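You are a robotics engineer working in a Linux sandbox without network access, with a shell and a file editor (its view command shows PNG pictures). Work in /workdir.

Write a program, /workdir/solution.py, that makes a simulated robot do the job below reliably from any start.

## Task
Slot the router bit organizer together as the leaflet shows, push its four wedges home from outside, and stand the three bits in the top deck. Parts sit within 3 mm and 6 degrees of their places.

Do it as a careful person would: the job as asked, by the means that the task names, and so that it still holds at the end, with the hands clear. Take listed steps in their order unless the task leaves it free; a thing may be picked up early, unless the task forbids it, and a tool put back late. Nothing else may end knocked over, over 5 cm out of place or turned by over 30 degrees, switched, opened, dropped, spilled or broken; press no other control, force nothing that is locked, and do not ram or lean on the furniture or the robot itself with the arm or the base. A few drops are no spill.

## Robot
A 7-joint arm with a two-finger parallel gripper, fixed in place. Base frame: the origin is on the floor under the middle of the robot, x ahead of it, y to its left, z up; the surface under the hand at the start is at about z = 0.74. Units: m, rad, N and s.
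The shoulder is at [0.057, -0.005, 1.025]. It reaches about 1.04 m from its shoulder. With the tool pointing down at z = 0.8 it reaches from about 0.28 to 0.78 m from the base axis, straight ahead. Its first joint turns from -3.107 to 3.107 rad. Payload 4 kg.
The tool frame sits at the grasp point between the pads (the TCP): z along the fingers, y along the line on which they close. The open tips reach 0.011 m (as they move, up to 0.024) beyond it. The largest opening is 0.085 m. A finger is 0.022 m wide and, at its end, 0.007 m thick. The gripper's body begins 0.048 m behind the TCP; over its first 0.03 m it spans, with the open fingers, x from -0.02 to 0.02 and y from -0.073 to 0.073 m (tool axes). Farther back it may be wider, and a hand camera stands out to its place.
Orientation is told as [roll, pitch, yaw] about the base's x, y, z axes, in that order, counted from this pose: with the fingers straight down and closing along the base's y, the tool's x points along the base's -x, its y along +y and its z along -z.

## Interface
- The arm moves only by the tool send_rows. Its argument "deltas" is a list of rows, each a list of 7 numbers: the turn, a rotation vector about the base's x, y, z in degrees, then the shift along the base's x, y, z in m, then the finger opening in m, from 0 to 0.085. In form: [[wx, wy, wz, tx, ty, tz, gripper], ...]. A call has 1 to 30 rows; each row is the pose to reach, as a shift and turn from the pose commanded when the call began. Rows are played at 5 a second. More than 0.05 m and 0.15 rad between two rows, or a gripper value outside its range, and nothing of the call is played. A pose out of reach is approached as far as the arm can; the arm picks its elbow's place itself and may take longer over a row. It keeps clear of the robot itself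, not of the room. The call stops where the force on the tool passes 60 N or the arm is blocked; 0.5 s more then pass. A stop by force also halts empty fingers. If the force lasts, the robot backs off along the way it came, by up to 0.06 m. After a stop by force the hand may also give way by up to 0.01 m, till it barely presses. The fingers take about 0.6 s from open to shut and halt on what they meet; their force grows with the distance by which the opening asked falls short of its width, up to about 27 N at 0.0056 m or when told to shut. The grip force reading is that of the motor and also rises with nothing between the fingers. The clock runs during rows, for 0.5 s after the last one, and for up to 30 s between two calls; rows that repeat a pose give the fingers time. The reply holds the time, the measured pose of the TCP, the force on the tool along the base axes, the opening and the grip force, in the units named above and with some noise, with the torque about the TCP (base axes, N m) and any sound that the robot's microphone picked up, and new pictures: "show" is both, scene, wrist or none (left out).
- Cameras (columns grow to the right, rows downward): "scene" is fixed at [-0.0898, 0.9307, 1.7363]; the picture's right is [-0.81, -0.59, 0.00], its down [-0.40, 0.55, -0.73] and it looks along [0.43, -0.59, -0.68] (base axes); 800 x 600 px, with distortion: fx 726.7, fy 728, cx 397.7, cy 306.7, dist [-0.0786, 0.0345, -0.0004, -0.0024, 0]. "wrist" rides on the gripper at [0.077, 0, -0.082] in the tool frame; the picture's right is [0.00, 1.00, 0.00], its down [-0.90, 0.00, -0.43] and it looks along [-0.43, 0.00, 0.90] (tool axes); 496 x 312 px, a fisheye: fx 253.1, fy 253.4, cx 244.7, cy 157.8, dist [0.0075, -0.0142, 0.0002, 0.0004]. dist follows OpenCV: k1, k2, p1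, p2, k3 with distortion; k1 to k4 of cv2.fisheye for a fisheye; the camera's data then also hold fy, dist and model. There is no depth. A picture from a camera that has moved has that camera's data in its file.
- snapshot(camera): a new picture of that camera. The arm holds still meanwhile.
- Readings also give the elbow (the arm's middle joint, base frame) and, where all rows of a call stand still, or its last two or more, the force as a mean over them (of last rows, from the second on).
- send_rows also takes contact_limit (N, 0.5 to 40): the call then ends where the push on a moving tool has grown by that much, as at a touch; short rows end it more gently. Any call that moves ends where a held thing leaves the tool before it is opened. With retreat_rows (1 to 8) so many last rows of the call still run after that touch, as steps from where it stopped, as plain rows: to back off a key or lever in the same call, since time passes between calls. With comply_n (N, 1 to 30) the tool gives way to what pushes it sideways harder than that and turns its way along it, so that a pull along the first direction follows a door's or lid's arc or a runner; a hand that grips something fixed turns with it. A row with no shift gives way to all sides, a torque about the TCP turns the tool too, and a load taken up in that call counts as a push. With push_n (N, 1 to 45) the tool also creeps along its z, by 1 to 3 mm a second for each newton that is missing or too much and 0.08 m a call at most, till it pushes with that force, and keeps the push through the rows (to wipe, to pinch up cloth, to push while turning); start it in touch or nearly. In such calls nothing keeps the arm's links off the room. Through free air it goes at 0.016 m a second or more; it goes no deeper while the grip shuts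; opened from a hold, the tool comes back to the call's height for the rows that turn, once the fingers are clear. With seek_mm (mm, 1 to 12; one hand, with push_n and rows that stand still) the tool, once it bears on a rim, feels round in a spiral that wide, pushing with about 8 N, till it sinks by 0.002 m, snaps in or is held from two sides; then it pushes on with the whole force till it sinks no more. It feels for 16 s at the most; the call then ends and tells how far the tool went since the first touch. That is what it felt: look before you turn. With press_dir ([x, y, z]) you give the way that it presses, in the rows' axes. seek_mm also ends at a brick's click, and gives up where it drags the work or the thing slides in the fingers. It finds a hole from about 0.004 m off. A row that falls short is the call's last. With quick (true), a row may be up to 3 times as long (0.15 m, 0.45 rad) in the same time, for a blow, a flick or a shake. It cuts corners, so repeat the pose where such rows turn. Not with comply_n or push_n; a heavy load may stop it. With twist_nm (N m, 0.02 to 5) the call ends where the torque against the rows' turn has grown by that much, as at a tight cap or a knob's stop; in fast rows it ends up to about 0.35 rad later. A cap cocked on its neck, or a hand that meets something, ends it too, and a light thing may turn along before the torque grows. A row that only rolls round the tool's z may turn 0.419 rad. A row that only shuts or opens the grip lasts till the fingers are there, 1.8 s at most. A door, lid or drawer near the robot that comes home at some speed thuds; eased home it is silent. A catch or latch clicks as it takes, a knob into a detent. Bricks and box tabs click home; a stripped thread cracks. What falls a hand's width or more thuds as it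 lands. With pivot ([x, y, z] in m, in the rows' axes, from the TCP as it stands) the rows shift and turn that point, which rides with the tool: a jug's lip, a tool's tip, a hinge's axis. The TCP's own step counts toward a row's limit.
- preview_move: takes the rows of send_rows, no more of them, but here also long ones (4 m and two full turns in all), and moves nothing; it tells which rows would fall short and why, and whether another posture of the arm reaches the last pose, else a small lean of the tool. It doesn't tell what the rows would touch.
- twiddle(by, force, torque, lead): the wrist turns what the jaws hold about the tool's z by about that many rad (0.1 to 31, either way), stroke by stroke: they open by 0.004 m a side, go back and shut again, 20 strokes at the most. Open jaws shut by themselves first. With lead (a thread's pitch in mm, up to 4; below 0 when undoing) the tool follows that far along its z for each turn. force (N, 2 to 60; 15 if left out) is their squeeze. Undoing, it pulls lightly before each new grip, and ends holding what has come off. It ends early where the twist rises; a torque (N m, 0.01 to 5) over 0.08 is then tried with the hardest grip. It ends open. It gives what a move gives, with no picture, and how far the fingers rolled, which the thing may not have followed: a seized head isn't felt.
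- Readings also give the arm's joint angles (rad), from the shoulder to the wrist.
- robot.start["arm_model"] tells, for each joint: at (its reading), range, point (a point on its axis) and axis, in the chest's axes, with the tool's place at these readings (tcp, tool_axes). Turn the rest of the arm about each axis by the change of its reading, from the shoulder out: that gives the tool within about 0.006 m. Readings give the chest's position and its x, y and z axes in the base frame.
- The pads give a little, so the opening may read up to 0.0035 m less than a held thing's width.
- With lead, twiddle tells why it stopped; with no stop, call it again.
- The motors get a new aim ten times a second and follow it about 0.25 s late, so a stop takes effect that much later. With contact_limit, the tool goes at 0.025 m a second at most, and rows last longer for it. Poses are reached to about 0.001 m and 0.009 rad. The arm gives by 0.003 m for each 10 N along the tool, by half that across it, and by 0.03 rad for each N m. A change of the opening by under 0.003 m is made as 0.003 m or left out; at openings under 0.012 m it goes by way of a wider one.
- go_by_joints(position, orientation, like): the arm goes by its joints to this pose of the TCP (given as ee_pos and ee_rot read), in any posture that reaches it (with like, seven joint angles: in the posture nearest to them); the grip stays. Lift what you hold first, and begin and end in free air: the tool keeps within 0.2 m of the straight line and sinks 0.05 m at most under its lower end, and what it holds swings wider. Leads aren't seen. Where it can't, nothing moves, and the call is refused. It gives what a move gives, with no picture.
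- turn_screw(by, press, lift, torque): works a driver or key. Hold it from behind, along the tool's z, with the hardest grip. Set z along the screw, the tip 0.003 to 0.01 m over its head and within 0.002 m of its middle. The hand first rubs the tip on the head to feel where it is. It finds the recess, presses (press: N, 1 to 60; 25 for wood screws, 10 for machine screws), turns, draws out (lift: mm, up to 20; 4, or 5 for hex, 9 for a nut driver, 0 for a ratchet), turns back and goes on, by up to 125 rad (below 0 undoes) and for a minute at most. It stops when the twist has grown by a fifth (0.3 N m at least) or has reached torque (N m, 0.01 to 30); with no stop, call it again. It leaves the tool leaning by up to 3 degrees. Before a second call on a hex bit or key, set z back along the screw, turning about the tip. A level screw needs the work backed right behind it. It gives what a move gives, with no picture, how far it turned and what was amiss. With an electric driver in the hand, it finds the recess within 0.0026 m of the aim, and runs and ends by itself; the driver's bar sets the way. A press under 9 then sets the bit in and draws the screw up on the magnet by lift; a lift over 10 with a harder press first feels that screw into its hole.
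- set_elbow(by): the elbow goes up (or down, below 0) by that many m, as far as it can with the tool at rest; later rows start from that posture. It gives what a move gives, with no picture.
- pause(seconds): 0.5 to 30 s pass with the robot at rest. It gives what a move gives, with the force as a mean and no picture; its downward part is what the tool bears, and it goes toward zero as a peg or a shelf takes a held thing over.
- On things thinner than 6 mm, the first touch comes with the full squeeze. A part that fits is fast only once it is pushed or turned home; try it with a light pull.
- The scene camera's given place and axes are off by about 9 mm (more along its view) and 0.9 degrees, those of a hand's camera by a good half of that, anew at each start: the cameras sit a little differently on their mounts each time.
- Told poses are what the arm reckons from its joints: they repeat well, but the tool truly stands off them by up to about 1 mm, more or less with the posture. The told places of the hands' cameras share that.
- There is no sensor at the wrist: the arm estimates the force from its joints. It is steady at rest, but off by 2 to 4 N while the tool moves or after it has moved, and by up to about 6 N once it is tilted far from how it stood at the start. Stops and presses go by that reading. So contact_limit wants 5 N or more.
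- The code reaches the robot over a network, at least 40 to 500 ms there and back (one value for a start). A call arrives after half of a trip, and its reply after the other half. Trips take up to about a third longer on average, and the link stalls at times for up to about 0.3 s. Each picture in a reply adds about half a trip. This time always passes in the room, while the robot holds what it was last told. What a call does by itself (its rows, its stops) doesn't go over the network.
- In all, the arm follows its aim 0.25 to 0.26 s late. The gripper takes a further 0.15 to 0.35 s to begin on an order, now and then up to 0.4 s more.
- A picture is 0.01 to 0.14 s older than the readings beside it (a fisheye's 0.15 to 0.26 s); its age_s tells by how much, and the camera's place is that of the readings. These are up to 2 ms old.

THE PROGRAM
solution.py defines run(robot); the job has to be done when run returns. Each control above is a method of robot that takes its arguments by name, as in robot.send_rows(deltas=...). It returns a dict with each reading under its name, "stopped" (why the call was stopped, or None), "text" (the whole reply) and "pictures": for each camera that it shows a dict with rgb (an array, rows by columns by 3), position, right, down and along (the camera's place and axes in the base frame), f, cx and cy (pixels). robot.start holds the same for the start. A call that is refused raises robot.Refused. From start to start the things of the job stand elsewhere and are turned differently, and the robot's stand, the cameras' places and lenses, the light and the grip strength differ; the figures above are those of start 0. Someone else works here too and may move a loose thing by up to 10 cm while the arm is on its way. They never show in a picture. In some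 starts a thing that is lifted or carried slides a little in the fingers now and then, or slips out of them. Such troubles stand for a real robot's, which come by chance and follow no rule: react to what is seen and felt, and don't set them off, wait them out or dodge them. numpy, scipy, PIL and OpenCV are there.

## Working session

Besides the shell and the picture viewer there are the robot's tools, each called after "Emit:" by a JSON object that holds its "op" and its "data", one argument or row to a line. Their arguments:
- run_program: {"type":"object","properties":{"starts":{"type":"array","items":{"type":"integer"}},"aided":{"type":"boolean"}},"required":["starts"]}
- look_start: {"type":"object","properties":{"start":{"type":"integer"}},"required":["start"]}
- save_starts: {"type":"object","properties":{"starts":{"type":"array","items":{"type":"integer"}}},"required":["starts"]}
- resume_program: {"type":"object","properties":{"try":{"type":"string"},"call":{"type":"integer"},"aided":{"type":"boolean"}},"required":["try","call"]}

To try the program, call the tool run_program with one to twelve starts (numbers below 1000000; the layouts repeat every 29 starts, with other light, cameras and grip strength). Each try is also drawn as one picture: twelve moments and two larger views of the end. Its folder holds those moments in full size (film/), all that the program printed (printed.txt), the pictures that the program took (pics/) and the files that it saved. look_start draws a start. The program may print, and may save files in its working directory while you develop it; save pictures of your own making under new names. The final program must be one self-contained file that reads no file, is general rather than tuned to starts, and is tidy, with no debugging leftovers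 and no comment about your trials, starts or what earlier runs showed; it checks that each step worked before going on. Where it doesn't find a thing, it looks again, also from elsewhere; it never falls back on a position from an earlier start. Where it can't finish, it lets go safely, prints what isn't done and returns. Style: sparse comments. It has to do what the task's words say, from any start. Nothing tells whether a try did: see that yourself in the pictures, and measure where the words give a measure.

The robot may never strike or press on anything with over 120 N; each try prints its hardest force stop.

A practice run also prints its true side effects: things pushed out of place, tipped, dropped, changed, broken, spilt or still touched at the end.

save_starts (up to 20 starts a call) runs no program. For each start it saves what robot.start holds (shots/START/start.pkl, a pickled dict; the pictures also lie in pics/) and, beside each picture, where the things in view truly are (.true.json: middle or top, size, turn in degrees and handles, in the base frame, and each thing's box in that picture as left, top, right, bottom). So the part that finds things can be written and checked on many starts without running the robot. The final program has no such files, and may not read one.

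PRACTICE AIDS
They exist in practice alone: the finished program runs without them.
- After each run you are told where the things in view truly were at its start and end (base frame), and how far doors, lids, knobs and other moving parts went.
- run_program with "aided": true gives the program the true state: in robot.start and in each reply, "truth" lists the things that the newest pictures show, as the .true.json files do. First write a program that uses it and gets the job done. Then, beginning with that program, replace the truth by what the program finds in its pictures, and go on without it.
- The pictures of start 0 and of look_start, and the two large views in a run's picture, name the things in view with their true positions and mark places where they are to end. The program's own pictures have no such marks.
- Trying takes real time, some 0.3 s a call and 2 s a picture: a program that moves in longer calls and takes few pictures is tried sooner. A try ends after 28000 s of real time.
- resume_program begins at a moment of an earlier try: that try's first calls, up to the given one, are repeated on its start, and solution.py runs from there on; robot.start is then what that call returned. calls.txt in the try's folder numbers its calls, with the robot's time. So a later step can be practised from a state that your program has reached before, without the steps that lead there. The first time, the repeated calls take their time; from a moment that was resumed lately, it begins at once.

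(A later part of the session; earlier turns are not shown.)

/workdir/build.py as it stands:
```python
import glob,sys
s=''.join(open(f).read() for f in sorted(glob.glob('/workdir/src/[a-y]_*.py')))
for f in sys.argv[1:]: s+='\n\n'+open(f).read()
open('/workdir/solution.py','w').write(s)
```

```bash
cd /workdir && sed -n 1,420p src/j_job.py
```

```text
# ---------------------------------------------------------------- the job

class Failed(Exception):
    """The job can't go on."""


class Slipped(Exception):
    """The part is no longer between the fingers."""


SURE = 0.42
# What setting a part down and taking it again adds to a plan's cost.
REGRIP = 2.0
# From a wedge's end to the inner face of its post, once it is home.
PINCHED = 0.030
# Prior spreads of fits: three shifts, then three turns.
SIZES = np.repeat([MM, DEG], 3)
IN_HAND = SIZES * [0.8, 0.4, 1.5, 0.25, 0.4, 0.25]
GRIPPED = SIZES * [0.4, 0.4, 0.5, 0.25, 0.4, 0.25]
SLIDING = SIZES * [0.4, 0.4, 1.5, 0.25, 0.4, 0.25]
PIVOTING = SIZES * [0.5, 0.4, 0.5, 0.25, 1.0, 0.25]
AT_REST = SIZES * [0.8, 0.8, 0.5, 0.25, 0.25, 0.3]
PUSHED = SIZES * [3.2, 3.2, 0.5, 0.25, 0.25, 1.5]
PLAY = SIZES * [0.4, 0.4, 0.2, 0.1, 0.15, 0.3]
ASIDE = [(side * y, back) for y, back in ((0.055, 0.11), (0.04, 0.08), (0.03, BACK)) for side in (1, -1)]
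# The moves that flat pads leave to a part between them.
IN_PLANE = np.array([1, 0, 1, 0, 1, 0])


def on_mat(T):
    return flat(*T[:2, 3], TABLE + 13.7 * MM, heading(T))


def downward(hand):
    """The turn about the closing axis from the fingers' direction to straight down."""
    return np.arctan2(-hand[2, 0], -hand[2, 2])


class Job:
    def __init__(self, robot):
        self.robot, self.arm = robot, Arm(robot)
        self.mount = np.zeros(6)
        self.colour = np.array([130.0, 155.0, 130.0])
        self.steps = leaflet_steps()
        self.slots = [slot for step in self.steps for slot in step]
        self.floor = self.fallen = None
        self.held = self.seat = self.seeming = self.lean = None
        self.loose, self.scenery = [], []
        self.plan = Plan((-0.5, -1.0), (1.05, 1.0), 0.004)
        self.area = self.bare = None

    @property
    def built(self):
        return [self.floor] + [slot.body for slot in self.slots if slot.body] if self.floor else []

    @property
    def bodies(self):
        return self.built + self.loose + self.scenery

    def besides(self, *bodies):
        return [other for other in self.bodies if other not in bodies]

    def note(self, *a, **k):
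        pass

    # ------------------------------------------------------------ looking

    def look(self):
        view = View(self.robot.snapshot(camera='wrist')['pictures']['wrist'], self.mount)
        view.hand = self.arm.pose
        view.covers = [hand_body(view.hand, self.arm.opening, self.held is not None)]
        colour = bench_colour(view)
        self.colour = self.colour if colour is None else colour
        view.tints = tints(view, self.colour)
        return view

    def travel(self, T, opening=None):
        """Go to a pose in free air, round whatever is known to be in the way."""
        arm = self.arm
        opening = arm.grip if opening is None else opening
        for attempt in range(4):
            held = (self.seat, np.array([[self.held.low, self.held.high]])) if self.held else None
            room = Room(self.bodies)
            poses = plan_route(room, arm.aim, arm.joints[6], T, max(opening, arm.opening), held) + [T] * 2
            grips = np.where(np.arange(len(poses)) < min(3, len(poses) - 2), arm.grip, opening)
            arrived = arm.follow(poses, grips)
            self.check_hold()
            if arrived and abs(arm.joints[2]) < 0.6:
                return True
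            if arm.stopped:
                arm.nudge(0.04 * EZ)
            elif not arrived:
                high = polar(arm.aim, arm.joints[6])
                arm.glide(unpolar(reachable(np.r_[high[:2], max(high[2], 0.98), high[3:]])))
                arm.jump(unpolar(reachable(np.r_[polar(T, 0)[:2], max(T[2, 3], 0.98), polar(T, 0)[3:]])))
            else:
                arm.jump(T)
                arrived = arm.glide(T)
                self.check_hold()
                return arrived
        return False

    def vantage(self, point, distance, spin, lean):
        """A hand pose from which the camera has the point before it, clear of the fingers."""
        azimuth = np.arctan2(point[1], point[0] - SHOULDER[0])
        T = hand_pose((0, 0, 0), azimuth + spin - np.pi, lean)
        sight = rotation(-EY * 19 * DEG) @ EZ
        T[:3, 3] = point - T[:3, :3] @ (distance * sight + LENS)
        return unpolar(reachable(polar(T, spin)))

    def views_of(self, point, distance, count=3):
        """Pictures of a point from different sides."""
        views, side = [], self.side
        for spin, lean in [(side, -15 * DEG), (0, 10 * DEG), (-side, -15 * DEG)][:count]:
            for more in (0, 0.04, 0.08, 0.14):
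                T = self.vantage(point, distance + more, spin, lean)
                if posture(T)[1] > 0.05 and Room(self.bodies).hand_gap([T], OPEN, 0.03) > 0.025:
                    if self.travel(T, None if self.held else OPEN):
                        views.append(self.look())
                    break
        return views

    @property
    def side(self):
        return QUARTER if self.arm.joints[6] > 0 else -QUARTER

    def scan(self, radius=0.48, height=1.04):
        """Pictures all along the bench."""
        scene = View(self.robot.start['pictures']['scene'], np.zeros(6))
        colour = bench_colour(scene)
        scene.tints = tints(scene, self.colour if colour is None else colour)
        seen = scene.on_level(np.argwhere(membership(scene, 'bench')[::6, ::6] > 0.5)[:, ::-1] * 6.0, TABLE) - SHOULDER
        seen = seen[np.hypot(seen[:, 0], seen[:, 1]) < 0.85]
        first, last = np.percentile(np.arctan2(seen[:, 1], seen[:, 0]), [1, 99]) if len(seen) > 100 else (-1.2, 1.4)
        azimuths = np.linspace(first + 0.12, last - 0.12, max(6, int((last - first) / 0.36)))
        now = polar(self.arm.pose, 0)[0]
        views, side = [], self.side
        for azimuth in azimuths if abs(now - first) < abs(now - last) else azimuths[::-1]:
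            if self.travel(unpolar([azimuth, radius, height, side / 6, 0, side]), OPEN):
                views.append(self.look())
        return views

    def seek(self, body, views, count=1, around=None, grounds=(TABLE + MM,)):
        """Up to count bodies like this one in the views, on the whole bench or around a point."""
        plan, allowed = self.plan, self.area
        if around is not None:
            plan = Plan(around[:2] - 0.36, around[:2] + 0.36, 0.004)
            allowed = np.linalg.norm(plan.xy - around[:2], axis=-1) < 0.25
        found = []
        for score, seen in search(body, views, self.besides(body), plan, allowed, 2 * count + 1, grounds):
            if score > SURE and len(found) < count and all(np.linalg.norm(seen.middle - o.middle) > 0.012 for o in found):
                level_spin(seen)
                found.append(seen)
        return found

    def survey(self):
        views = self.scan()
        green = self.plan.mosaic(views, [membership(view, 'bench') for view in views], TABLE) > 0.5
        area = ndimage.binary_erosion(bench_area(green), iterations=3)
        area &= np.linalg.norm(self.plan.xy - SHOULDER[:2], axis=-1) < 0.92
        self.plan, self.area, self.bare = self.plan.cropped(area, green)
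        found = self.seek(part('floor'), views) or self.seek(part('floor'), self.scan(0.56, 1.1))
        if not found:
            raise Failed('the floor plate was not found')
        self.floor = found[0]
        self.scenery = self.seek(part('leaflet'), views)
        views += self.calibrate()
        self.stock(views)

    def calibrate(self):
        """Find the hand camera's true mount from views of the floor plate from three sides."""
        for attempt in range(3):
            views = self.views_of(self.floor.middle, 0.26)
            self.mount[:] = 0
            self.floor.pose = on_mat(self.floor.pose)
            spreads = np.r_[10 * MM, 10 * MM, 0.5 * MM, 0.3 * DEG, 0.3 * DEG, 3 * DEG]
            fit = Fit([self.floor], [spreads], views, mount_spreads=np.r_[4 * MM, 4 * MM, 7 * MM, [0.6 * DEG] * 3],
                      reaches=(10, 8, 5, 3, 2, 1.5))
            if len(views) == 3 and (fit.matched > 0.55 * fit.sighted).all():
                return views
            self.mount[:] = 0
            self.floor = (self.seek(self.floor, views[-1:], around=self.floor.middle)
                          or self.seek(self.floor, self.scan()) or [self.floor])[0]
        raise Failed('the floor plate could not be measured')

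    def stock(self, views):
        """Find the rack, the parts and the other things on the bench."""
        self.scenery = []
        racked = group([part('rack')] + [part('cheek', shift(x, 0, 0.014)) for x in (-0.03, 0.03)])
        for rack in self.seek(racked, views):
            self.scenery.append(part('rack', rack.pose))
            self.loose += [part('cheek', rack.pose @ shift(x, 0, 0.014)) for x in (-0.03, 0.03)]
        for kind in ('deck', 'rail', 'block', 'leaflet', *BITS, 'wedge'):
            count = sum(slot.kind == kind for slot in self.slots)
            (self.loose if count else self.scenery).extend(self.seek(part(kind), views, max(count, 1)))
        if self.floor.pose[:2, 1] @ self.floor.pose[:2, 3] < 0:
            self.floor.pose = self.floor.pose @ turn(EZ, np.pi)

    def confirm(self, body, views, others=(), lift=0.7 * MM, recent=1):
        """Refine a loose body in close views, trying other poses too; False if the recent ones don't show it."""
        known, last = self.besides(body), slice(-recent, None)
        fits = [Fit([seen], [resting(seen, lift, DEG * lift / (0.7 * MM))], views, known, reaches=(6, 4, 2.5, 1.5))
                for seen in map(body.at, [body.pose, *others])]
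        fit = max(fits, key=lambda each: each.mean(each.clarity) + 0.04 * (each is fits[0]))
        seen, colour = fit.bodies[0], 0.8
        if body.kind in COLOURS and recent == 1:
            colour = overlap(seen, views[last], [evidence(views[-1], body.kind, known)])
        score = fit.mean(fit.clarity, 2, last) * (1 + colour) / 2
        self.note('conf', s=np.r_[score, fit.mean(fit.weakest, 2, last), colour, fits.index(fit)] / 1e3)
        if score < 0.37 or fit.mean(fit.weakest, 2, last) < 0.15:
            return False
        body.pose = seen.pose
        level_spin(body)
        return True

    def locate(self, body, views, around, radius):
        """The body as it lies in the views, on the bench or on other things, or None."""
        if body.radius > 0.05:
            score, seen = hunt(body, views, self.bodies, around, radius)
            self.note('hunt', s=score / 1e3)
            if score > (0.52 if len(views) < 5 else SURE):
                return seen
        if body.kind in COLOURS:
            levels = [TABLE + MM] + [TABLE + z * MM for z in (13, 62, 96)]
            for grounds in (levels[:1], levels):
                for seen in self.seek(body, views, 1, around if radius < 0.5 else None, grounds):
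                    return seen
        return None

    def refind(self, body):
        """Look for a body round where it was, then all over the bench; it is loose again if it is found."""
        self.loose = [other for other in self.loose if other is not body]
        around = np.r_[body.middle[:2], TABLE]
        views = self.views_of(around, 0.3)
        self.track(views)
        seen = self.locate(body, views, around, 0.3)
        for radius, stand in ((0.4, (0.48, 1.04)), (1.0, (0.6, 1.0))):
            if not seen:
                views = views[:3] + self.scan(*stand)
                seen = self.locate(body, views, around, radius)
        if seen:
            body.pose = seen.pose
            self.loose.append(body)
        return bool(seen)

    def track(self, views, focus=(), shoved=False):
        """Refit the organizer as a whole, then the parts in focus within their play."""
        others = self.loose + self.scenery + ([self.held] if self.held else [])
        whole = group(self.built)

        def attempt(start, spreads, reaches, doubt):
            fit = Fit([whole.at(start)], [spreads], views, others, reaches=reaches, anchors=[on_mat(start)])
            return fit.mean(fit.weakest, 20) - doubt, fit.bodies[0].pose

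        if not views:
            return False
        trials = [attempt(whole.pose, AT_REST, (2.5, 1.5), 0), attempt(whole.pose, PUSHED, (8, 5, 3, 1.5), 0.08)]
        if max(score for score, _ in trials) < (0.6 if shoved else 0.4):
            trials += [attempt(shift(x, y) @ whole.pose, PUSHED, (8, 5, 3, 1.5), 0.12)
                       for x, y in itertools.product(np.linspace(-0.018, 0.018, 5), repeat=2)]
        score, T = max(trials, key=lambda pair: pair[0])
        self.note('trk', s=np.array([trials[0][0], score, len(trials)]) / 1e3)
        if score < (0.27 if shoved else 0.38):
            return False
        self.carry_along(T)
        if focus:
            Fit([slot.body for slot in focus], [PLAY] * len(focus), views, others + self.built, reaches=(2.5, 1.5),
                anchors=[self.frame(slot) @ slot.place for slot in focus])
        return True

    def carry_along(self, T):
        """Take the floor plate to be at T, with all that is built on it."""
        change = T @ inverse(self.floor.pose)
        for body in self.built:
            body.pose = change @ body.pose

    def relocate(self):
        """Find the organizer again after it has been shifted."""
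        views = self.views_of(self.floor.middle, 0.3)
        if not self.track(views):
            views += self.scan()
            score, seen = hunt(self.floor, views, self.loose + self.scenery, self.floor.middle, 0.3)
            T = min((on_mat(seen.pose) @ half for half in HALF_TURNS), key=lambda T: apart(T, self.floor.pose)[1])
            self.carry_along(T if score > 0.3 else self.floor.pose)
            if not self.track(self.views_of(self.floor.middle, 0.3)):
                raise Failed('the organizer was lost from sight')

    def frame(self, slot):
        """The floor plate's pose as the places that this slot bears on tell it."""
        if not slot.parents:
            return self.floor.pose
        points = np.array([np.r_[parent.place[0, 3] if len(slot.parents) > 1 else slot.place[0, 3], slot.place[1:3, 3]]
                           for parent in slot.parents])
        back = inverse(self.floor.pose)
        true = np.array([apply(back @ parent.body.pose @ inverse(parent.place), point)
                         for parent, point in zip(slot.parents, points)])
        yaw = np.arctan2(*(true[-1] - true[0])[1::-1]) if len(points) > 1 else 0
        return self.floor.pose @ flat(*true.mean(0), yaw) @ pose(-points.mean(0))

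    # ------------------------------------------------------------ holding

    def check_hold(self):
        if self.held:
            self.held.pose = self.arm.pose @ self.seat
            if self.arm.opening < 0.005 or 'left the tool' in (self.arm.stopped or ''):
                raise Slipped(f'the {self.held.kind} slipped')

    def fit_held(self, view, seat, spreads, frame=np.eye(4)):
        """How clearly the held part shows near a seat, and its change from there (tool frame)."""
        held = Body(self.held.kind, [Placed(solid, inverse(frame) @ seat) for solid in self.held.solids], view.hand @ frame)
        fit = Fit([held], [spreads], [view], self.built, reaches=(4, 2.5, 1.5))
        return fit.clarity[0, 0], inverse(view.hand) @ held.pose @ inverse(frame)

    def watch_hold(self, view, pushed=False):
        """Follow the part where it has slid down the pads, or turned on them under a push; False if it's not made out.

        A wedge shows too little between the fingers; its height is felt instead.
        """
        if self.held.kind == 'wedge':
            return True
        large, now = self.held.radius > 0.05, downward(view.hand)
        pads = shift(z=0.012)
        starts = [(pads, np.eye(4), GRIPPED, 0.02 if pushed else 0.06)]
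        starts += [(pads @ turn(EY, lean), shift(z=slide * MM), SLIDING, 0) for slide in range(3, 49 if large else 16, 3)
                   for lean in np.linspace(now, self.lean, 1 + int(abs(now - self.lean) / 0.25))]
        starts += [(pads, turn(EY, angle * DEG), PIVOTING, 0) for angle in range(-14, 15, 2) if pushed and large]
        trials = []
        for frame, move, spreads, bonus in starts:
            start = frame @ move @ inverse(frame)
            score, change = self.fit_held(view, start @ self.seeming, spreads, frame)
            trials.append((score + bonus, twist(untwist(change @ start) * IN_PLANE)))
        score, change = max(trials, key=lambda pair: pair[0])
        self.note('inhand', d=untwist(change) / SIZES / 1e3, s=np.array([trials[0][0], score]) / 1e3)
        if score > SURE and moved(change @ self.seat, self.seat, self.held) > 1.8 * MM:
            self.note('SLID')
            self.seat, self.seeming = change @ self.seat, change @ self.seeming
        self.check_hold()
        return score > SURE

    def stand_off(self, T, opening, offsets):
        """Go to the first free one of some places beside and behind a hand pose."""
        room = Room(self.bodies)
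        stands = [(T @ shift(y=y, z=-back), width) for y, back in offsets for width in (OPEN, max(0.06, opening))]
        free = (stand for stand in stands if posture(stand[0])[1] > 0.1 and room.hand_gap(stand[:1], stand[1], 0.01) > 0.007)
        return self.travel(*next(free, (backed(T, BACK), opening)))

    def approach(self, body, grasp):
        """Look at a body from the side and from above; the views, or None if it has to be planned for anew."""
        planned, views = body.pose, []
        for offsets in (ASIDE, [(0, BACK)]):
            if not self.stand_off(body.pose @ grasp.seat, grasp.opening, offsets):
                return None
            views.append(self.look())
            if not self.confirm(body, views, lookalikes(body)):
                self.refind(body)
                return None
            if moved(planned, body.pose, body) > 0.008:
                return None
        return views

    def reach_in(self, T, opening):
        arm = self.arm
        arm.fingers(opening)
        if arm.glide(backed(T, 0.03), contact_limit=10):
            arm.glide(T, 0.005, contact_limit=8)
        return apart(arm.pose, T)[0] < 3 * MM

    def back_out(self, opening):
        self.arm.fingers(opening)
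        self.arm.glide(backed(self.arm.aim, BACK), 0.012)

    def take(self, body, grasp):
        """Grip a body and lift it; False if it has to be planned for anew."""
        arm = self.arm
        views = self.approach(body, grasp)
        if not views:
            return False
        hand = body.pose @ grasp.seat
        if self.reach_in(hand, grasp.opening) and self.confirm(body, views + [self.look()]):
            offset = untwist(inverse(arm.pose) @ body.pose @ grasp.seat) * IN_PLANE
            arm.fingers(0)
            if -0.004 < arm.opening - grasp.width < 0.002:
                self.held, self.seat, self.lean = body, twist(offset) @ inverse(grasp.seat), downward(arm.pose)
                score, change = self.fit_held(self.look(), self.seat, IN_HAND)
                self.note('gripped', d=untwist(change) / SIZES / 1e3, s=score / 1e3)
                if score > 0.3:
                    self.seeming, self.seat = change @ self.seat, twist(untwist(change) * (1 - IN_PLANE)) @ self.seat
                    self.loose.remove(body)
                    arm.nudge(0.025 * EZ, 0.008)
                    self.check_hold()
                    return True
                self.held = None
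        body.missed.append(hand)
        self.back_out(grasp.opening)
        return False

    def let_go(self, opening):
        self.check_hold()
        self.loose.append(self.held)
        self.held = None
        self.back_out(opening)

    def stops(self, body, others, rests):
        """Goals that set the body down on bare bench, in all headings, near it and within easy reach."""
        plan = self.plan
        cloud = np.vstack([other.cloud[::3, :2] for other in others])
        free = self.bare & self.area & (cKDTree(cloud).query(plan.xy, distance_upper_bound=0.005)[0] > 0.005)
        space = (ndimage.distance_transform_edt(free) * plan.cell).astype(np.float32)
        way = (np.linalg.norm(plan.xy - body.middle[:2], axis=-1)
               + 3 * np.maximum(np.abs(np.linalg.norm(plan.xy, axis=-1) - 0.55) - 0.07, 0))
        for rest, yaw in itertools.product(rests, np.arange(8) * np.pi / 4):
            there = body.at(turn(EZ, yaw) @ rest)
            footprint = plan.stencil(there.cloud[:, :2] - there.middle[:2], body.radius) > 0
            clear = cv2.erode(space, footprint.astype(np.uint8))
            cost = np.where(clear > 0.008, way + 12 * np.maximum(0.045 - clear, 0), np.inf)
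            for _ in range(3):
                if cost.min() < np.inf:
                    spot = plan.xy.reshape(-1, 2)[cost.argmin()]
```

```bash
cd /workdir && sed -n 420,710p src/j_job.py
```

```text
                    spot = plan.xy.reshape(-1, 2)[cost.argmin()]
                    cost[np.linalg.norm(plan.xy - spot, axis=-1) < 0.1] = np.inf
                    yield Goal(pose(np.r_[spot - there.middle[:2], TABLE - there.cloud[:, 2].min()]) @ there.pose)

    def rack_stops(self, body, others):
        """Goals that stand the rail across the empty rack, where a finger has room below its notch."""
        box = np.array([[body.low, body.high]])
        return [Goal(T, seat=-14 * MM) for rack in others if rack.kind == 'rack' and rack.pose[2, 2] > 0.9
                for y, yaw in itertools.product((-0.06, 0, 0.06), np.arange(8) * np.pi / 4)
                for T in [rack.pose @ flat(0, y, 14 * MM, yaw)] if abs(np.sin(yaw)) < 0.9
                and Room([other for other in others if other is not rack]).gap(T, box, 0.01) > 0.006]

    def set_down(self, goal, opening):
        body = self.held
        self.travel(goal.before(0.035) @ inverse(self.seat))
        self.watch_hold(self.look())
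        if self.arm.glide(goal.before(0.012) @ inverse(self.seat), 0.005, contact_limit=8):
            self.arm.glide(goal.before(-0.0015) @ inverse(self.seat), 0.002, contact_limit=7)
        self.let_go(opening)
        body.pose = shift(z=max(0, TABLE - body.cloud[:, 2].min())) @ body.pose
        level_spin(body)

    # ------------------------------------------------------------ fitting a part

    def goal_now(self, goal):
        return min(slot_goals(goal.slot, self.frame(goal.slot)), key=lambda g: apart(g.pose, goal.pose)[1])

    def sight(self, goal, pushed):
        """Look at the held part and its slot; the goal as it stands now, or None if the part isn't made out."""
        for attempt in range(3):
            view = self.look()
            if not self.watch_hold(view, pushed or attempt > 0):
                self.arm.nudge(-0.012 * goal.way, 0.005)
            elif self.track([view], goal.slot.parents, pushed):
                return self.goal_now(goal)
            else:
                self.arm.nudge(-goal.way * max(0, goal.travel + 0.012 - self.shortfall(goal)), 0.005)
                self.relocate()
                self.bring(self.goal_now(goal))
        return None

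    def bring(self, goal):
        self.travel(shift(z=0.02) @ goal.before(0.012) @ inverse(self.seat))

    def shortfall(self, goal):
        self.check_hold()
        return (goal.pose[:3, 3] - self.held.pose[:3, 3]) @ goal.way

    def swaying(self, poses, axes, width):
        """The poses with a swing or a spiral added, across the floor plate's axes, that ends in the middle."""
        count, R = len(poses), self.floor.pose[:3, :3]
        phase = np.arange(1, count + 1)[:, None] * np.pi / 3 + [0, QUARTER][:len(axes)]
        size = width * np.minimum(np.linspace(0.5, 1.2, count), np.arange(count)[::-1] / 2)[:, None]
        return [pose(T[:3, 3] + R @ [x, y, 0], rotation(EZ * yaw) @ T[:3, :3])
                for T, (x, y, yaw) in zip(poses, size * np.sin(phase) @ axes)]

    def push(self, goal, start):
        """Push on from the start pose till the part is stopped or a little past its goal.

        A long part would only turn in the fingers if one end caught, so it sways as it passes each rim.
        """
        short = (goal.pose - start @ self.seat)[:3, 3] @ goal.way
        poses = [start] * 2
        for depth, axes in goal.slot.rims if self.held.kind in ('rail', 'deck') else []:
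            if short > depth + 3 * MM:
                steps = np.linspace(1.5, -4, 20)[:, None] * MM + depth
                zone = self.swaying([pose(move) @ start for move in (short - steps) * goal.way], axes, 1.3 * MM)
                poses += between(poses[-1], zone[0], 0.003) + zone[1:]
        end = pose(goal.way * (short + 3 * MM - goal.slot.left)) @ start
        self.arm.follow(poses + between(poses[-1], end, 0.003) + [end], contact_limit=10)
        self.note('push', short=self.shortfall(goal), off=self.floor.pose[:3, :3].T @ (self.held.pose - goal.pose)[:3, 3],
                      rot=rotvec(inverse(goal.pose) @ self.held.pose) / DEG / 1e3)
        return self.shortfall(goal)

    def wiggle(self, goal, width):
        """Bear lightly on the rim that has caught the part, and feel from side to side."""
        short = self.shortfall(goal)
        axes = next((axes for depth, axes in goal.slot.rims[::-1] if short < depth + 3 * MM), goal.slot.rims[0][1])
        poses = [pose(depth * MM * goal.way) @ self.arm.aim for depth in np.linspace(-0.5, 2.1, 29)]
        self.arm.follow(self.swaying(poses, axes, width))
        self.check_hold()

    def insert(self, goal):
        """Bring the held part to its slot and push it in; False if it won't go."""
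        arm, left, pushed, tried = self.arm, goal.slot.left, False, False
        lift = shift(z=0.7 * MM * (self.held.kind == 'wedge'))
        self.bring(goal)
        for attempt in range(10):
            tried = tried or pushed
            goal = self.sight(goal, tried)
            if not goal:
                return False
            astray, short = goal.miss(self.held)
            self.note('miss', astray=astray, short=short)
            if pushed and astray < 3 * MM + self.held.radius / 25 and short < left + min(8 * MM, 0.4 * (goal.travel - left)):
                return True
            hover = lift @ goal.before(0.004) @ inverse(self.seat)
            distance, angle = apart(arm.pose, hover)
            pushed = distance < 3 * MM and angle < DEG
            if pushed:
                short, width = self.push(goal, hover), 1.4 * MM
                while short > left + 3 * MM and width < 3 * MM:
                    self.wiggle(goal, width)
                    before, short = short, self.push(goal, arm.aim)
                    width += 0.7 * MM * (before - short < 4 * MM)
            else:
                arm.glide(hover, 0.004, contact_limit=8)
                sag = self.shortfall(Goal(goal.pose))
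                if self.held.kind == 'wedge' and self.shortfall(goal) > goal.travel and 2 * MM < sag < 12 * MM:
                    self.note('SAG', sag=sag)
                    self.seat = inverse(arm.pose) @ shift(z=-sag) @ self.held.pose
            self.check_hold()
        return False

    def inspect(self, body, goal, opening):
        """Measure a part that has just been let go in its slot; a wedge is measured as it is pushed home."""
        if goal.slot.left:
            return
        views = [self.look()]
        if self.stand_off(backed(self.arm.aim, -BACK), opening, ASIDE):
            views.append(self.look())
        self.track(views, goal.slot.parents)
        body.pose = self.goal_now(goal).pose
        if not self.confirm(body, views, lift=2 * MM, recent=len(views)):
            self.refind(body)

    def pinch_home(self, slot, body, short):
        """Push a wedge in from outside, with the other finger behind its post; how far short it then is."""
        arm, width = self.arm, PINCHED + short
        body.pose = self.frame(slot) @ slot.place @ shift(short)
        grips = either_way([(22 - width / 2 / MM, 0, 15)], EX, width / MM, 0, 4)
        grasp = plan_grasp(body, [Goal(body.pose)], self.bodies, grips=grips)
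        if not (grasp and self.travel(backed(body.pose @ grasp.seat, BACK), grasp.opening)):
            return short
        self.track([self.look()], slot.parents)
        home = self.frame(slot) @ slot.place
        if self.reach_in(home @ shift(short) @ grasp.seat, grasp.opening):
            gaps = np.repeat(np.linspace(short, 0, int(short / 0.004) + 1), 2)
            arm.follow([home @ shift((short + gap) / 2) @ grasp.seat for gap in gaps], gaps + PINCHED + 3 * MM)
            arm.glide(home @ shift(short / 2) @ grasp.seat)
            arm.fingers(0)
            short = arm.opening - PINCHED
        self.note('pinch', opening=arm.opening)
        self.back_out(max(arm.opening, PINCHED) + 0.012)
        body.pose = home @ shift(short)
        return short

    def adopt(self, slots):
        """Count a part that is in one of the slots as built, a wedge once it is home; False if there's none."""
        for slot, body in itertools.product(slots, self.loose):
            if body.kind == slot.kind:
                astray, short = min(goal.miss(body) for goal in slot_goals(slot, self.frame(slot)))
                if self.engaged(slot, body) and slot.left:
                    short = self.pinch_home(slot, body, max(short, 0))
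                    if short < -2 * MM:
                        self.refind(body)
                elif max(astray, abs(short)) > 3 * MM:
                    continue
                self.note('adopt', slot.name, astray=astray, short=short)
                if abs(short) < (2 if slot.left else 3) * MM:
                    self.loose.remove(body)
                    body.pose, slot.body = self.frame(slot) @ slot.place, body
                return True
        return False

    def engaged(self, slot, body):
        """Whether a body is at least part of the way into a slot, going by its middle alone."""
        offset = apply(self.frame(slot) @ slot.place, (body.low + body.high) / 2) - body.middle
        way = self.floor.pose[:3, :3] @ slot.way
        return np.linalg.norm(np.cross(offset, way)) < 9 * MM and -6 * MM < offset @ way < slot.travel - 2 * MM

    def plan_detour(self, body, goals, others, limit, upright=True):
        """The first grasp of a way to a goal on which the body is stood upright, if need be after being laid down."""
        stops = list(self.stops(body, others, [UPRIGHT] if upright else LAYINGS.get(body.kind, ON_SIDES[:1])))
        stops += self.rack_stops(body, others) if upright and body.kind == 'rail' else []
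        best = None
        for attempt in range(6 if upright else 16):
            grasp = plan_grasp(body, stops, others + [body], limit - (REGRIP if upright else 4 * REGRIP))
            if not grasp:
                break
            there, left = body.at(grasp.goal.pose), limit - REGRIP - grasp.cost
            if upright:
                onward = plan_grasp(there, goals, others + [there], left)
                stops.remove(grasp.goal)
            else:
                onward = self.plan_detour(there, goals, others, left)
                stops = [stop for stop in stops if apart(stop.pose, there.pose)[1] > 0.1]
            if onward:
                grasp.cost += REGRIP + onward.cost
                best, limit = grasp, grasp.cost - 1
        return best

    def choose(self, slots):
        """The body and grasp that serve one of the slots best; a fallen part comes first, as it may be in the way."""
        goals = {body: [goal for slot in slots if slot.kind == body.kind for goal in slot_goals(slot, self.frame(slot))]
                 for body in self.loose if body.kind in [slot.kind for slot in slots]}
        for bodies in ([body for body in goals if body is self.fallen], goals):
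            best, limit = None, 45
            for stops, worth in enumerate((0, 5, 12)):
                for body in bodies if limit > worth else []:
                    grasp = (self.plan_detour(body, goals[body], self.besides(body), limit, stops == 1) if stops
                             else plan_grasp(body, goals[body], self.bodies, min(limit, 25)))
                    if grasp:
                        best, limit = (body, grasp), grasp.cost
            if best:
                return best
        raise Failed(f'the {slots[0].kind} lies where it cannot be gripped')

    def fill(self, slots):
        """Work towards filling one of the slots."""
        if self.adopt(slots):
            return
        if not any(body.kind == slot.kind for body in self.loose for slot in slots):
            if not any(self.refind(part(kind, self.floor.pose)) for kind in sorted({slot.kind for slot in slots})):
                raise Failed(f'the {slots[0].kind} was not found')
            return
        body, grasp = self.choose(slots)
        goal, origin = grasp.goal, Goal(body.pose)
        try:
            if not self.take(body, grasp):
                return
            if not goal.slot:
                self.set_down(goal, grasp.release)
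            elif self.insert(goal):
                self.let_go(grasp.release)
                self.inspect(body, self.goal_now(goal), grasp.release)
            else:
                self.note('PARK')
                self.arm.nudge(-goal.way * max(0, goal.travel + 0.012 - self.shortfall(goal)), 0.005)
                self.set_down(origin, grasp.opening)
        except Failed:
            self.set_down(origin, grasp.opening)
            raise
        except Slipped:
            self.note('SLIPPED')
            self.held, self.fallen = None, body
            self.arm.fingers(grasp.release)
            self.arm.glide(backed(self.arm.aim, BACK), 0.012)
            if goal.slot and self.engaged(goal.slot, body):
                self.loose.append(body)
                self.inspect(body, goal, grasp.release)
            else:
                self.refind(body)

    def audit(self):
        """Look the organizer over; the bits count as loose until they are found in their places again."""
        views = self.views_of(self.floor.middle + 0.06 * EZ, 0.24)
        if not self.track(views):
            return self.relocate()
        for slot in self.steps[-1]:
            body, slot.body = slot.body, None
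            self.loose.append(body)
            if not self.confirm(body, views, lift=2 * MM, recent=len(views)):
                self.refind(body)

    def build(self):
        for step in self.steps:
            for attempt in itertools.count():
                slots = [slot for slot in step if not slot.body]
                if not slots:
                    break
                if attempt > 8 + 4 * len(step):
                    raise Failed(f'the {slots[0].name} would not go in')
                self.fill(slots)

    def withdraw(self):
        here = polar(self.arm.aim, self.arm.joints[6])
        self.travel(unpolar([here[0], 0.48, 1.05, 0, 0, self.side]), OPEN)


def run(robot):
    job = Job(robot)
    try:
        job.survey()
        job.build()
        job.audit()
        job.build()
    except (Failed, Slipped) as reason:
        print(f'Stopped: {reason}.')
    job.held = None
    job.withdraw()
    missing = [slot.name for slot in job.slots if not slot.body]
    print('Not done: ' + ', '.join(missing) if missing else 'The organizer is built and the bits stand in it.')
```

```bash
cd /workdir && cat src/g_arm.py src/e_parts.py hook.py res.py
```

```text
# ---------------------------------------------------------------- arm

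DOWN = np.diag([-1.0, 1.0, -1.0])
SHOULDER = np.array([0.06, 0.0, 1.025])
UPPER_ARM, FOREARM, WRIST = 0.4208, 0.3143, 0.3095
JOINT_LIMITS = np.array([3.05, 2.19, 3.05, 2.53, 3.05, 2.04, 3.05])
OPEN = 0.085
LENS = np.array([0.077, 0.0, -0.082])


def hand_pose(position, yaw, lean=0.0):
    """Fingers down; the camera looks along yaw, and lean tips the fingers that way too."""
    return pose(position, rotation(EZ * yaw) @ rotation(-EY * lean) @ DOWN)


def euler(T):
    R = T[:3, :3] @ DOWN
    return [np.arctan2(R[2, 1], R[2, 2]), -np.arcsin(np.clip(R[2, 0], -1, 1)), np.arctan2(R[1, 0], R[0, 0])]


def posture(T):
    """Elbow-up joint angles for a hand pose and their least room to a limit; below 0 it's out of reach."""
    w = T[:3, 3] - WRIST * T[:3, 2] - SHOULDER
    span = np.linalg.norm(w)
    bend = np.arccos(np.clip((span ** 2 - UPPER_ARM ** 2 - FOREARM ** 2) / (2 * UPPER_ARM * FOREARM), -1, 1))
    q1 = np.arctan2(w[1], w[0])
    q2 = np.arccos(w[2] / span) - np.arctan2(FOREARM * np.sin(bend), UPPER_ARM + FOREARM * np.cos(bend))
    M = (rotation(EZ * q1) @ rotation(EY * (q2 + bend))).T @ T[:3, :3] * [-1, -1, 1]
    q = np.array([q1, q2, 0, bend, -np.arctan2(M[1, 2], M[0, 2]), np.arccos(np.clip(M[2, 2], -1, 1)),
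                  -np.arctan2(M[2, 1], -M[2, 0])])
    return q, min((JOINT_LIMITS - np.abs(q)).min(), 2 * (bend - 0.47), q[5] - 0.15, 1.9 - abs(q[4]))


def tip_reach(opening):
    return -0.033 + np.sqrt(0.0575 ** 2 - (opening / 2 - 0.0057) ** 2)


def gripper(opening):
    """The hand and wrist as boxes in the tool frame, each as its low and high corner."""
    half, tip = opening / 2 / MM, tip_reach(opening) / MM
    finger = [(11, half, half + 8, tip - 14, tip), (11, half, half + 15, tip - 37, tip - 14),
              (14, half + 1, half + 25, tip - 45, tip - 37), (20, half + 1, half + 32, -62, tip - 45)]
    wide = max(half + 32, 64)
    boxes = [((-x, y0, z0), (x, y1, z1)) for x, a, b, z0, z1 in finger for y0, y1 in ((a, b), (-b, -a))]
    boxes += [((-22, -wide, -80), (22, wide, -48)), ((-44, -64, -130), (44, 64, -80)),
              ((40, -27, -130), (102, 27, -68)), ((-48, -48, -330), (48, 48, -130)), ((0, -47, -200), (90, 47, -130))]
    return np.array(boxes) * MM


def hand_body(T, opening, holding):
    """What the hand hides from its camera."""
    boxes = gripper(opening)[:9] / MM + [[-1.5], [1.5]]
    if holding:
        boxes[:8:2, 0, 1] += 2.5
        boxes[1:8:2, 1, 1] -= 2.5
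    return Body('hand', [block(*box.T) for box in boxes], T)


def between(A, B, step=0.04, swing=0.12):
    """Poses along the straight way from A to B, without A."""
    move, spin = B[:3, 3] - A[:3, 3], rotvec(B[:3, :3] @ A[:3, :3].T)
    n = int(max(1, np.ceil(np.linalg.norm(move) / step), np.ceil(np.linalg.norm(spin) / swing)))
    return [pose(A[:3, 3] + move * t, rotation(spin * t) @ A[:3, :3]) for t in np.arange(1, n + 1) / n]


def polar(T, roll):
    """A hand pose as azimuth, radius, height, tilt (2) and spin, with the spin nearest to that wrist roll."""
    x, y = T[:2, 3] - SHOULDER[:2]
    azimuth = np.arctan2(y, x)
    R = rotation(-EZ * azimuth) @ T[:3, :3] @ DOWN
    tilt = unit(np.cross(EZ, R[:, 2])) * np.arccos(np.clip(R[2, 2], -1, 1))
    spin = roll + wrap(heading(rotation(-tilt) @ R) + np.pi - roll)
    return np.array([azimuth, np.hypot(x, y), T[2, 3], tilt[0], tilt[1], spin])


def unpolar(c):
    R = rotation(EZ * c[0]) @ rotation([c[3], c[4], 0]) @ rotation(EZ * (c[5] - np.pi)) @ DOWN
    return pose((SHOULDER[0] + c[1] * np.cos(c[0]), c[1] * np.sin(c[0]), c[2]), R)


def sweep(a, b, pace=1.0):
    """Row poses from one polar pose to another, with short steps at both ends."""
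    marks = [unpolar(a + (b - a) * t) for t in np.linspace(0, 1, 9)]
    length, angle = np.max([apart(A, B) for A, B in zip(marks, marks[1:])], 0) * 8
    n = int(np.ceil(max(length / 0.042, angle / 0.13) / pace - 0.01))
    return [unpolar(a + (b - a) * min((k + 0.4) / (n - 0.2), 1)) for k in range(n + 1)] if n else []


class Arm:
    """`aim` is the pose last commanded, which rows count from; `pose` is the measured one."""

    def __init__(self, robot):
        self.robot = robot
        self.grip = OPEN
        self.note(robot.start)
        self.aim = self.pose

    def note(self, reply):
        roll, pitch, yaw = reply['ee_rot']
        self.pose = pose(reply['ee_pos'], rotation(EZ * yaw) @ rotation(EY * pitch) @ rotation(EX * roll) @ DOWN)
        self.joints = np.array(reply['joint angles'])
        self.force = np.array(reply['force'])
        self.opening = reply['opening']
        self.stopped = reply['stopped']

    def follow(self, poses, grips=None, **options):
        """Play poses as rows; False if the arm was stopped or fell short."""
        grips = np.full(len(poses), self.grip) if grips is None else grips
        for first in range(0, len(poses), 30):
            rows = [[*(rotvec(T[:3, :3] @ self.aim[:3, :3].T) / DEG), *(T[:3, 3] - self.aim[:3, 3]), grip]
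                    for T, grip in zip(poses[first:first + 30], grips[first:])]
            self.note(self.robot.send_rows(deltas=np.round(rows, 6).tolist(), **options))
            self.aim, self.grip = poses[first + len(rows) - 1], rows[-1][6]
            distance, angle = apart(self.aim, self.pose)
            if self.stopped or distance > 6 * MM or angle > 2.5 * DEG:
                self.aim = self.pose
                return False
            if not options:
                self.aim = self.aim @ twist(0.3 * untwist(inverse(self.aim) @ self.pose))
        return True

    def glide(self, T, step=0.02, **options):
        return self.follow(between(self.aim, T, step, min(0.12, step * 6)) + [T], **options)

    def nudge(self, move, step=0.02, **options):
        return self.glide(pose(move) @ self.aim, step, **options)

    def jump(self, T):
        """Go by the joints into the elbow-up posture."""
        try:
            self.note(self.robot.go_by_joints(position=T[:3, 3].tolist(), orientation=[float(a) for a in euler(T)],
                                              like=posture(T)[0].tolist()))
        except self.robot.Refused:
            return False
        self.aim = self.pose
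        return not self.stopped

    def fingers(self, opening):
        self.follow([self.aim] * 2, [float(np.clip(opening, 0, OPEN))] * 2)


# ---------------------------------------------------------------- the kit (mm)

TABLE = 0.74
CHEEK_X, RAIL_Y = 75.0, -52.75
POSTS = [(-28.4, 36.0), (31.0, 70.0)]


def peg(middle, width, foot, end):
    """Outline of a chamfered tenon or post, from its foot round its end and back."""
    side = np.sign(end - foot)
    half = [(width / 2, foot), (width / 2, end - 2 * side), (width / 2 - 2, end)]
    return [(middle + side * y, z) for y, z in half] + [(middle - side * y, z) for y, z in half[::-1]]


def notch(middle, edge, depth):
    side = np.sign(edge - depth)
    return [(middle + side * y, z) for y, z in [(6.5, edge), (6.5, depth), (-6.5, depth), (-6.5, edge)]]


SHANK = Turned([(0, 0), (4, 0), (4, 28), (0, 28)])
SHAPES = {
    'floor': [Prism(rectangle(0, 0, 218, 148, 8),
                    [rectangle(x, y, 13, 25) for x in (-CHEEK_X, CHEEK_X) for y in (-32, 32)], (0, 1, 2), -12, 0)],
    'cheek': [Prism([(-69.5, 0), *peg(-32, 24, 0, -11), *peg(32, 24, 0, -11), (61.5, 0), (61.5, 70),
                     *peg(31, 26, 70, 100), (1.6, 70), (1.6, 36), *peg(-28.4, 26, 36, 66), *notch(RAIL_Y, 36, 18),
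                     (-69.5, 36)], [rectangle(y, z + 16.2, 13, 9.8) for y, z in POSTS], (1, 2, 0), -6, 6)],
    'rail': [Prism([(-100, 0), *notch(-CHEEK_X, 0, 17.5), *notch(CHEEK_X, 0, 17.5), (100, 0), (100, 35), (-100, 35)],
                   [], (0, 2, 1), -6, 6)],
    'deck': [Prism(rectangle(0, 0, 208, 46, 5), [rectangle(x, 0, 13, 27) for x in (-CHEEK_X, CHEEK_X)]
                   + [circle(x, 0, 4.5) for x in (-42, 0, 42)], (0, 1, 2), 0, 12)],
    'wedge': [Prism([(-21.6, 0), (21.6, 0), (21.6, 20), (4.3, 20), (4.3, 8.8), (-8, 8.7), (-21.6, 5.8)],
                    [], (0, 2, 1), -5.8, 5.8, spacing=2)],
    'red bit': [SHANK, Turned([(0, 27.8), (12.5, 27.8), (12.5, 44), (0, 44)])],
    'yellow bit': [SHANK, Turned([(0, 27.5), (9.4, 27.5), (9.4, 40.4), (1, 50), (0, 50)])],
    'blue bit': [SHANK, Turned([(0, 27.5), (7.9, 27.5), (7.9, 44), (7.3, 46.8), (5.6, 49.4), (3, 51), (0, 51.6)])],
    'rack': [Prism(rectangle(0, 0, 110, 181), [], (0, 1, 2), 0, 14, spacing=5)],
    'block': [Prism(rectangle(0, 0, 166, 32), [], (0, 1, 2), 0, 30, spacing=4)],
    'leaflet': [Prism([(-96, 2), (54, 2), (54, 264)], [], (1, 2, 0), -210, 210, spacing=8)],
}


def part(kind, T=None):
    return Body(kind, SHAPES[kind], T)


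BITS = ['red bit', 'yellow bit', 'blue bit']
HALF_TURNS = [np.eye(4), turn(EZ, np.pi)]
SYMMETRIES = {'rail': HALF_TURNS, 'deck': HALF_TURNS + [T @ shift(z=12 * MM) @ turn(EX, np.pi) for T in HALF_TURNS],
              **{bit: [turn(EZ, a * DEG) for a in range(0, 360, 15)] for bit in BITS}}


class Slot:
    """A part's place on the floor plate, the way it goes in and the parts it bears on.

    `rims` tells how far short of its place the part can be caught, and how it must then be swayed (x, y, yaw).
    """

    def __init__(self, name, kind, position, rims, parents=(), yaw=0.0, way=-EZ, seat=0.0, left=0.0):
        self.name, self.kind, self.parents = name, kind, parents
        self.place = flat(*np.array(position) * MM, yaw)
        self.rims = [(depth * MM, np.array(axes)) for depth, *axes in rims]
        self.way, self.travel, self.seat = np.array(way, float), self.rims[0][0], seat * MM
        self.left, self.body = left * MM, None


def leaflet_steps():
    """The slots in the leaflet's order; those of one step may go in any order."""
    cheeks = [Slot(f'{side} cheek', 'cheek', (x, 0, 0), [(11, EX)]) for side, x in (('left', -CHEEK_X), ('right', CHEEK_X))]
    rail = Slot('rail', 'rail', (0, RAIL_Y, 0.5), [(35.5, EX), (18, EY, 11 * EZ)], cheeks)
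    levels = list(zip(('lower', 'top'), POSTS))
    decks = [Slot(f'{level} deck', 'deck', (0, y, z), [(30, EX)], cheeks) for level, (y, z) in levels]
    wedges = [[Slot(f'{level} wedge of the {cheek.name}', 'wedge', (side * (CHEEK_X + 2), y, z + 12), [(26, EY)],
                    [cheek], yaw=(side < 0) * np.pi, way=-side * EX, left=15) for cheek, side in zip(cheeks, (-1, 1))]
              for level, (y, z) in levels]
    bits = [Slot(kind, kind, (x, POSTS[1][0], POSTS[1][1] + 12 - 28), [(28, EX, EY)], decks[1:], seat=28)
            for kind, x in zip(BITS, (-42, 0, 42))]
    return [cheeks, [rail], decks[:1], decks[1:], *wedges, bits]
import pickle, time, traceback, base64, zlib
_log = open('log.txt', 'w'); _looks = []; _states = []
np.set_printoptions(precision=2, suppress=True, linewidth=200)
def _six(v): return np.round(np.r_[np.array(v[:3]) * 1e3, np.array(v[3:6]) / DEG], 2)
_S = dict(clock=0, calls=0, job=None)
def _say(*a): print('%.0f c%d p%d' % (_S['clock'], _S['calls'], len(_looks)), *a, file=_log, flush=True)
def _state(j):
    return dict(mount=j.mount.tolist(), colour=j.colour.tolist(), floor=j.floor.pose.tolist() if j.floor else None, loose=[(b.kind, b.pose.tolist()) for b in j.loose],
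                scenery=[(b.kind, b.pose.tolist()) for b in j.scenery], slots=[s.body.pose.tolist() if s.body else None for s in j.slots],
                held=(j.held.kind, j.seat.tolist()) if j.held else None, aim=j.arm.aim.tolist(), grip=j.arm.grip, calls=_S['calls'], fallen=bool(j.loose and j.fallen is j.loose[-1]),
                area=None if j.area is None else (j.plan.xy[0, 0].tolist(), j.plan.xy[-1, -1].tolist(), *[base64.b64encode(zlib.compress(m.tobytes())).decode() for m in (j.area, j.bare)]))
def _restore(j, s):
    j.mount[:] = s['mount']; j.colour = np.array(s['colour']); j.floor = part('floor', np.array(s['floor']))
    j.loose = [part(k, np.array(T)) for k, T in s['loose']]; j.scenery = [part(k, np.array(T)) for k, T in s['scenery']]
    for sl, T in zip(j.slots, s['slots']): sl.body = None if T is None else part(sl.kind, np.array(T))
    j.fallen = j.loose[-1] if s.get('fallen') else None
    j.arm.aim = np.array(s['aim']); j.arm.grip = s['grip']; _S['calls'] = s['calls']
    if s['held']: j.held = part(s['held'][0]); j.seat = np.array(s['held'][1]); j.check_hold()
    j.plan = Plan(s['area'][0], np.array(s['area'][1]) + .002, .004); j.area, j.bare = [np.frombuffer(zlib.decompress(base64.b64decode(m)), bool).reshape(j.plan.xy.shape[:2]) for m in s['area'][2:]]
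class _Robot:
    def __init__(self, r): self._r = r; self.start = r.start; self.Refused = r.Refused
    def __getattr__(self, n):
        def f(**k):
            try: r = getattr(self._r, n)(**k)
            except self.Refused as e: _say('REFUSED', n, str(e)[:200]); raise
            _S['calls'] += 1; _S['clock'] = r.get('clock', _S['clock']); _S['reply'] = r
            if 'truth' in r: _S['truth'] = r['truth']
            if n == 'go_by_joints': _say('  jump', np.array(r['joint angles']))
            t = r.get('text', '')
            if r.get('stopped'): _say('  STOP', str(r['stopped'])[:90], 'F', np.array(r['force']))
            for l in t.split('\n'):
                if any(w in l for w in ('sound', 'short', 'click', 'thud')): _say('  TEXT', l[:200])
            return r
        return f
def _wrap(cls, name, before=None, after=None):
    if not hasattr(cls, name): return
    f = getattr(cls, name)
    def g(self, *a, **k):
        x = before(self, *a, **k) if before else None
        r = f(self, *a, **k)
        if after: after(self, x, r, *a, **k)
        return r
    setattr(cls, name, g)
_fits = []
_wrap(Fit, '_judge', after=lambda f, x, r: _fits.append(f) or _fits.__delitem__(slice(0, -4)))
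_wrap(Job, 'look', after=lambda j, x, v: _looks.append(dict(_state(j), area=None, hand=v.hand, truth=_S.get('truth'), opening=j.arm.opening, clock=_S['clock'])))
_wrap(Job, 'audit', lambda j: _say('AUDIT'))
def _fill0(j, slots, *a): _states.append(_state(j)); _say('FILL', len(_states) - 1, [s.name for s in slots])
_wrap(Job, 'fill', _fill0)
def _take0(j, b, g, *a):
    T = b.pose @ g.seat; _say(' take', b.kind, (b.middle * 1e3).round(), 'cost %.1f lean %.0f open %.0f/%.0f' % (g.cost, np.arccos(-T[2, 2]) / DEG, g.opening * 1e3, g.release * 1e3), 'seat', (g.seat[:3, 3] * 1e3).round(1), '->', g.goal.slot.name if g.goal.slot else 'aside')
_wrap(Job, 'take', _take0, lambda j, x, r, *a: _say(' took', r, 'opening %.1f' % (j.arm.opening * 1e3)))
_wrap(Job, 'confirm', lambda j, b, *a, **k: b.pose.copy(), lambda j, x, r, b, *a, **k: _say('  confirm', r, _six(untwist(inverse(x) @ b.pose)) if b.kind not in BITS else (b.pose - x)[:3, 3] * 1e3, 'z %.1f' % (b.cloud[:, 2].min() * 1e3)))
#_wrap(Job, 'watch_hold', lambda j, *a: j.seat.copy(), lambda j, x, r, *a: _say('  hold', r, _six(untwist(j.seat @ inverse(x))), _fits[-1].support))
_wrap(Job, 'track', lambda j, *a, **k: j.floor.pose.copy(), lambda j, x, r, v, focus=(), *a, **k: _say('  track', r, _six(untwist(inverse(x) @ j.floor.pose)), *[_six(untwist(inverse(j.floor.pose @ s.place) @ s.body.pose)) for s in focus if s.body]))
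_wrap(Job, 'refind', after=lambda j, x, r, b, *a, **k: _say('  refind', b.kind, r, (b.middle * 1e3).round(), b.pose[2, :3]))
_wrap(Job, 'travel', after=lambda j, x, r, T, *a, **k: (not r) and _say('  TRAVEL FAILED', T[:3, 3]))
_wrap(Job, 'survey', after=lambda j, x, r: _say('survey', _six(j.mount), [b.kind for b in j.bodies]))
Job.note = lambda j, *a, **k: _say('  ', *a, *['%s %s' % (n, np.round(np.array(v) * 1e3, 2)) for n, v in k.items()], 'F', j.arm.force)
_run = run
def run(robot):
    t0 = time.time()
    try:
        if 'RESUME' in globals():
            Job.survey = lambda j: _restore(j, RESUME)
        _run(_Robot(robot))
    except Exception:
        _say(traceback.format_exc()); print(traceback.format_exc()[-200:])
    _say('END real %.0f cpu %.0f' % (time.time() - t0, time.process_time()))
    pickle.dump(dict(looks=_looks, states=_states), open('dev.pkl', 'wb'))
import sys,pickle,os
D=pickle.load(open(f'runs/{sys.argv[1]}/dev.pkl','rb')); s=D['states'][int(sys.argv[2])]
open('resume_state.py','w').write('RESUME = '+repr(s)+'\n')
os.system('python build.py resume_state.py hook.py '+' '.join(sys.argv[3:])); print('call',s['calls'])
```

```bash
cd /workdir && cp -r src src_v15 && python build.py hook.py && python -c "import ast;ast.parse(open('solution.py').read())" && cat ev.py && cat sg.sh lg.sh
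```

```text
import sys,re,glob
# one line per run: compact event list
for d in sorted(glob.glob(f'runs/{sys.argv[1]}_start*'),key=lambda s:int(s.split('start')[1])):
    if len(sys.argv)>2 and d.split('start')[1] not in sys.argv[2:]: continue
    o=[]
    for l in open(d+'/log.txt'):
        w=l.split()
        if len(w)<4 or not w[0].isdigit(): continue
        p=w[2]
        if w[3]=='take': o.append('|'+w[4][:2]+('>aside' if 'aside' in l else '')+p)
        elif w[3]=='push': o.append('%.0f'%float(w[5]))
        elif w[3]=='pinch': o.append('P%.1f'%float(w[5]))
        elif w[3]=='hunt': o.append('hunt'+w[5])
        elif w[3] in('SLID','SLIPPED','REFUSED','TRAVEL','SAG','PARK','LOST','AUDIT'): o.append(w[3]+p)
        elif w[3] in('confirm','track') and w[4]=='False': o.append('no-'+w[3]+p)
        elif w[3]=='refind': o.append('refind'+p)
        elif w[3]=='took' and w[4]=='False': o.append('x')
        elif w[3]=='TEXT': o.append('T:'+' '.join(w[4:9]))
        elif w[3]=='END': o.append('END %ss real %s cpu %s'%(w[0],w[5],w[7]))
    print(d.split('start')[1]+':',' '.join(o))
#!/bin/bash
# sg.sh RUN from to [grep -v patterns]
./lg.sh $1 | awk -v a=$2 -v b=$3 '{p=substr($3,2)+0} p>=a && p<=b' | grep -v -e FILL -e ' trk ' $4 | sed 's/ F \[.*//' | cut -d' ' -f3- | cut -c1-${C:-140}
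#!/bin/bash
# lg.sh RUN [from] [to] : compact log
sed -n "${2:-1},${3:-\$}p" runs/$1/log.txt | grep -v -e 'jump' -e 'STOP stopped in row .*: the force on the tool changed' | sed -e 's/  */ /g' -e 's/\[ /[/g' -e 's/ \]/]/g' | cut -c1-${W:-170}
```

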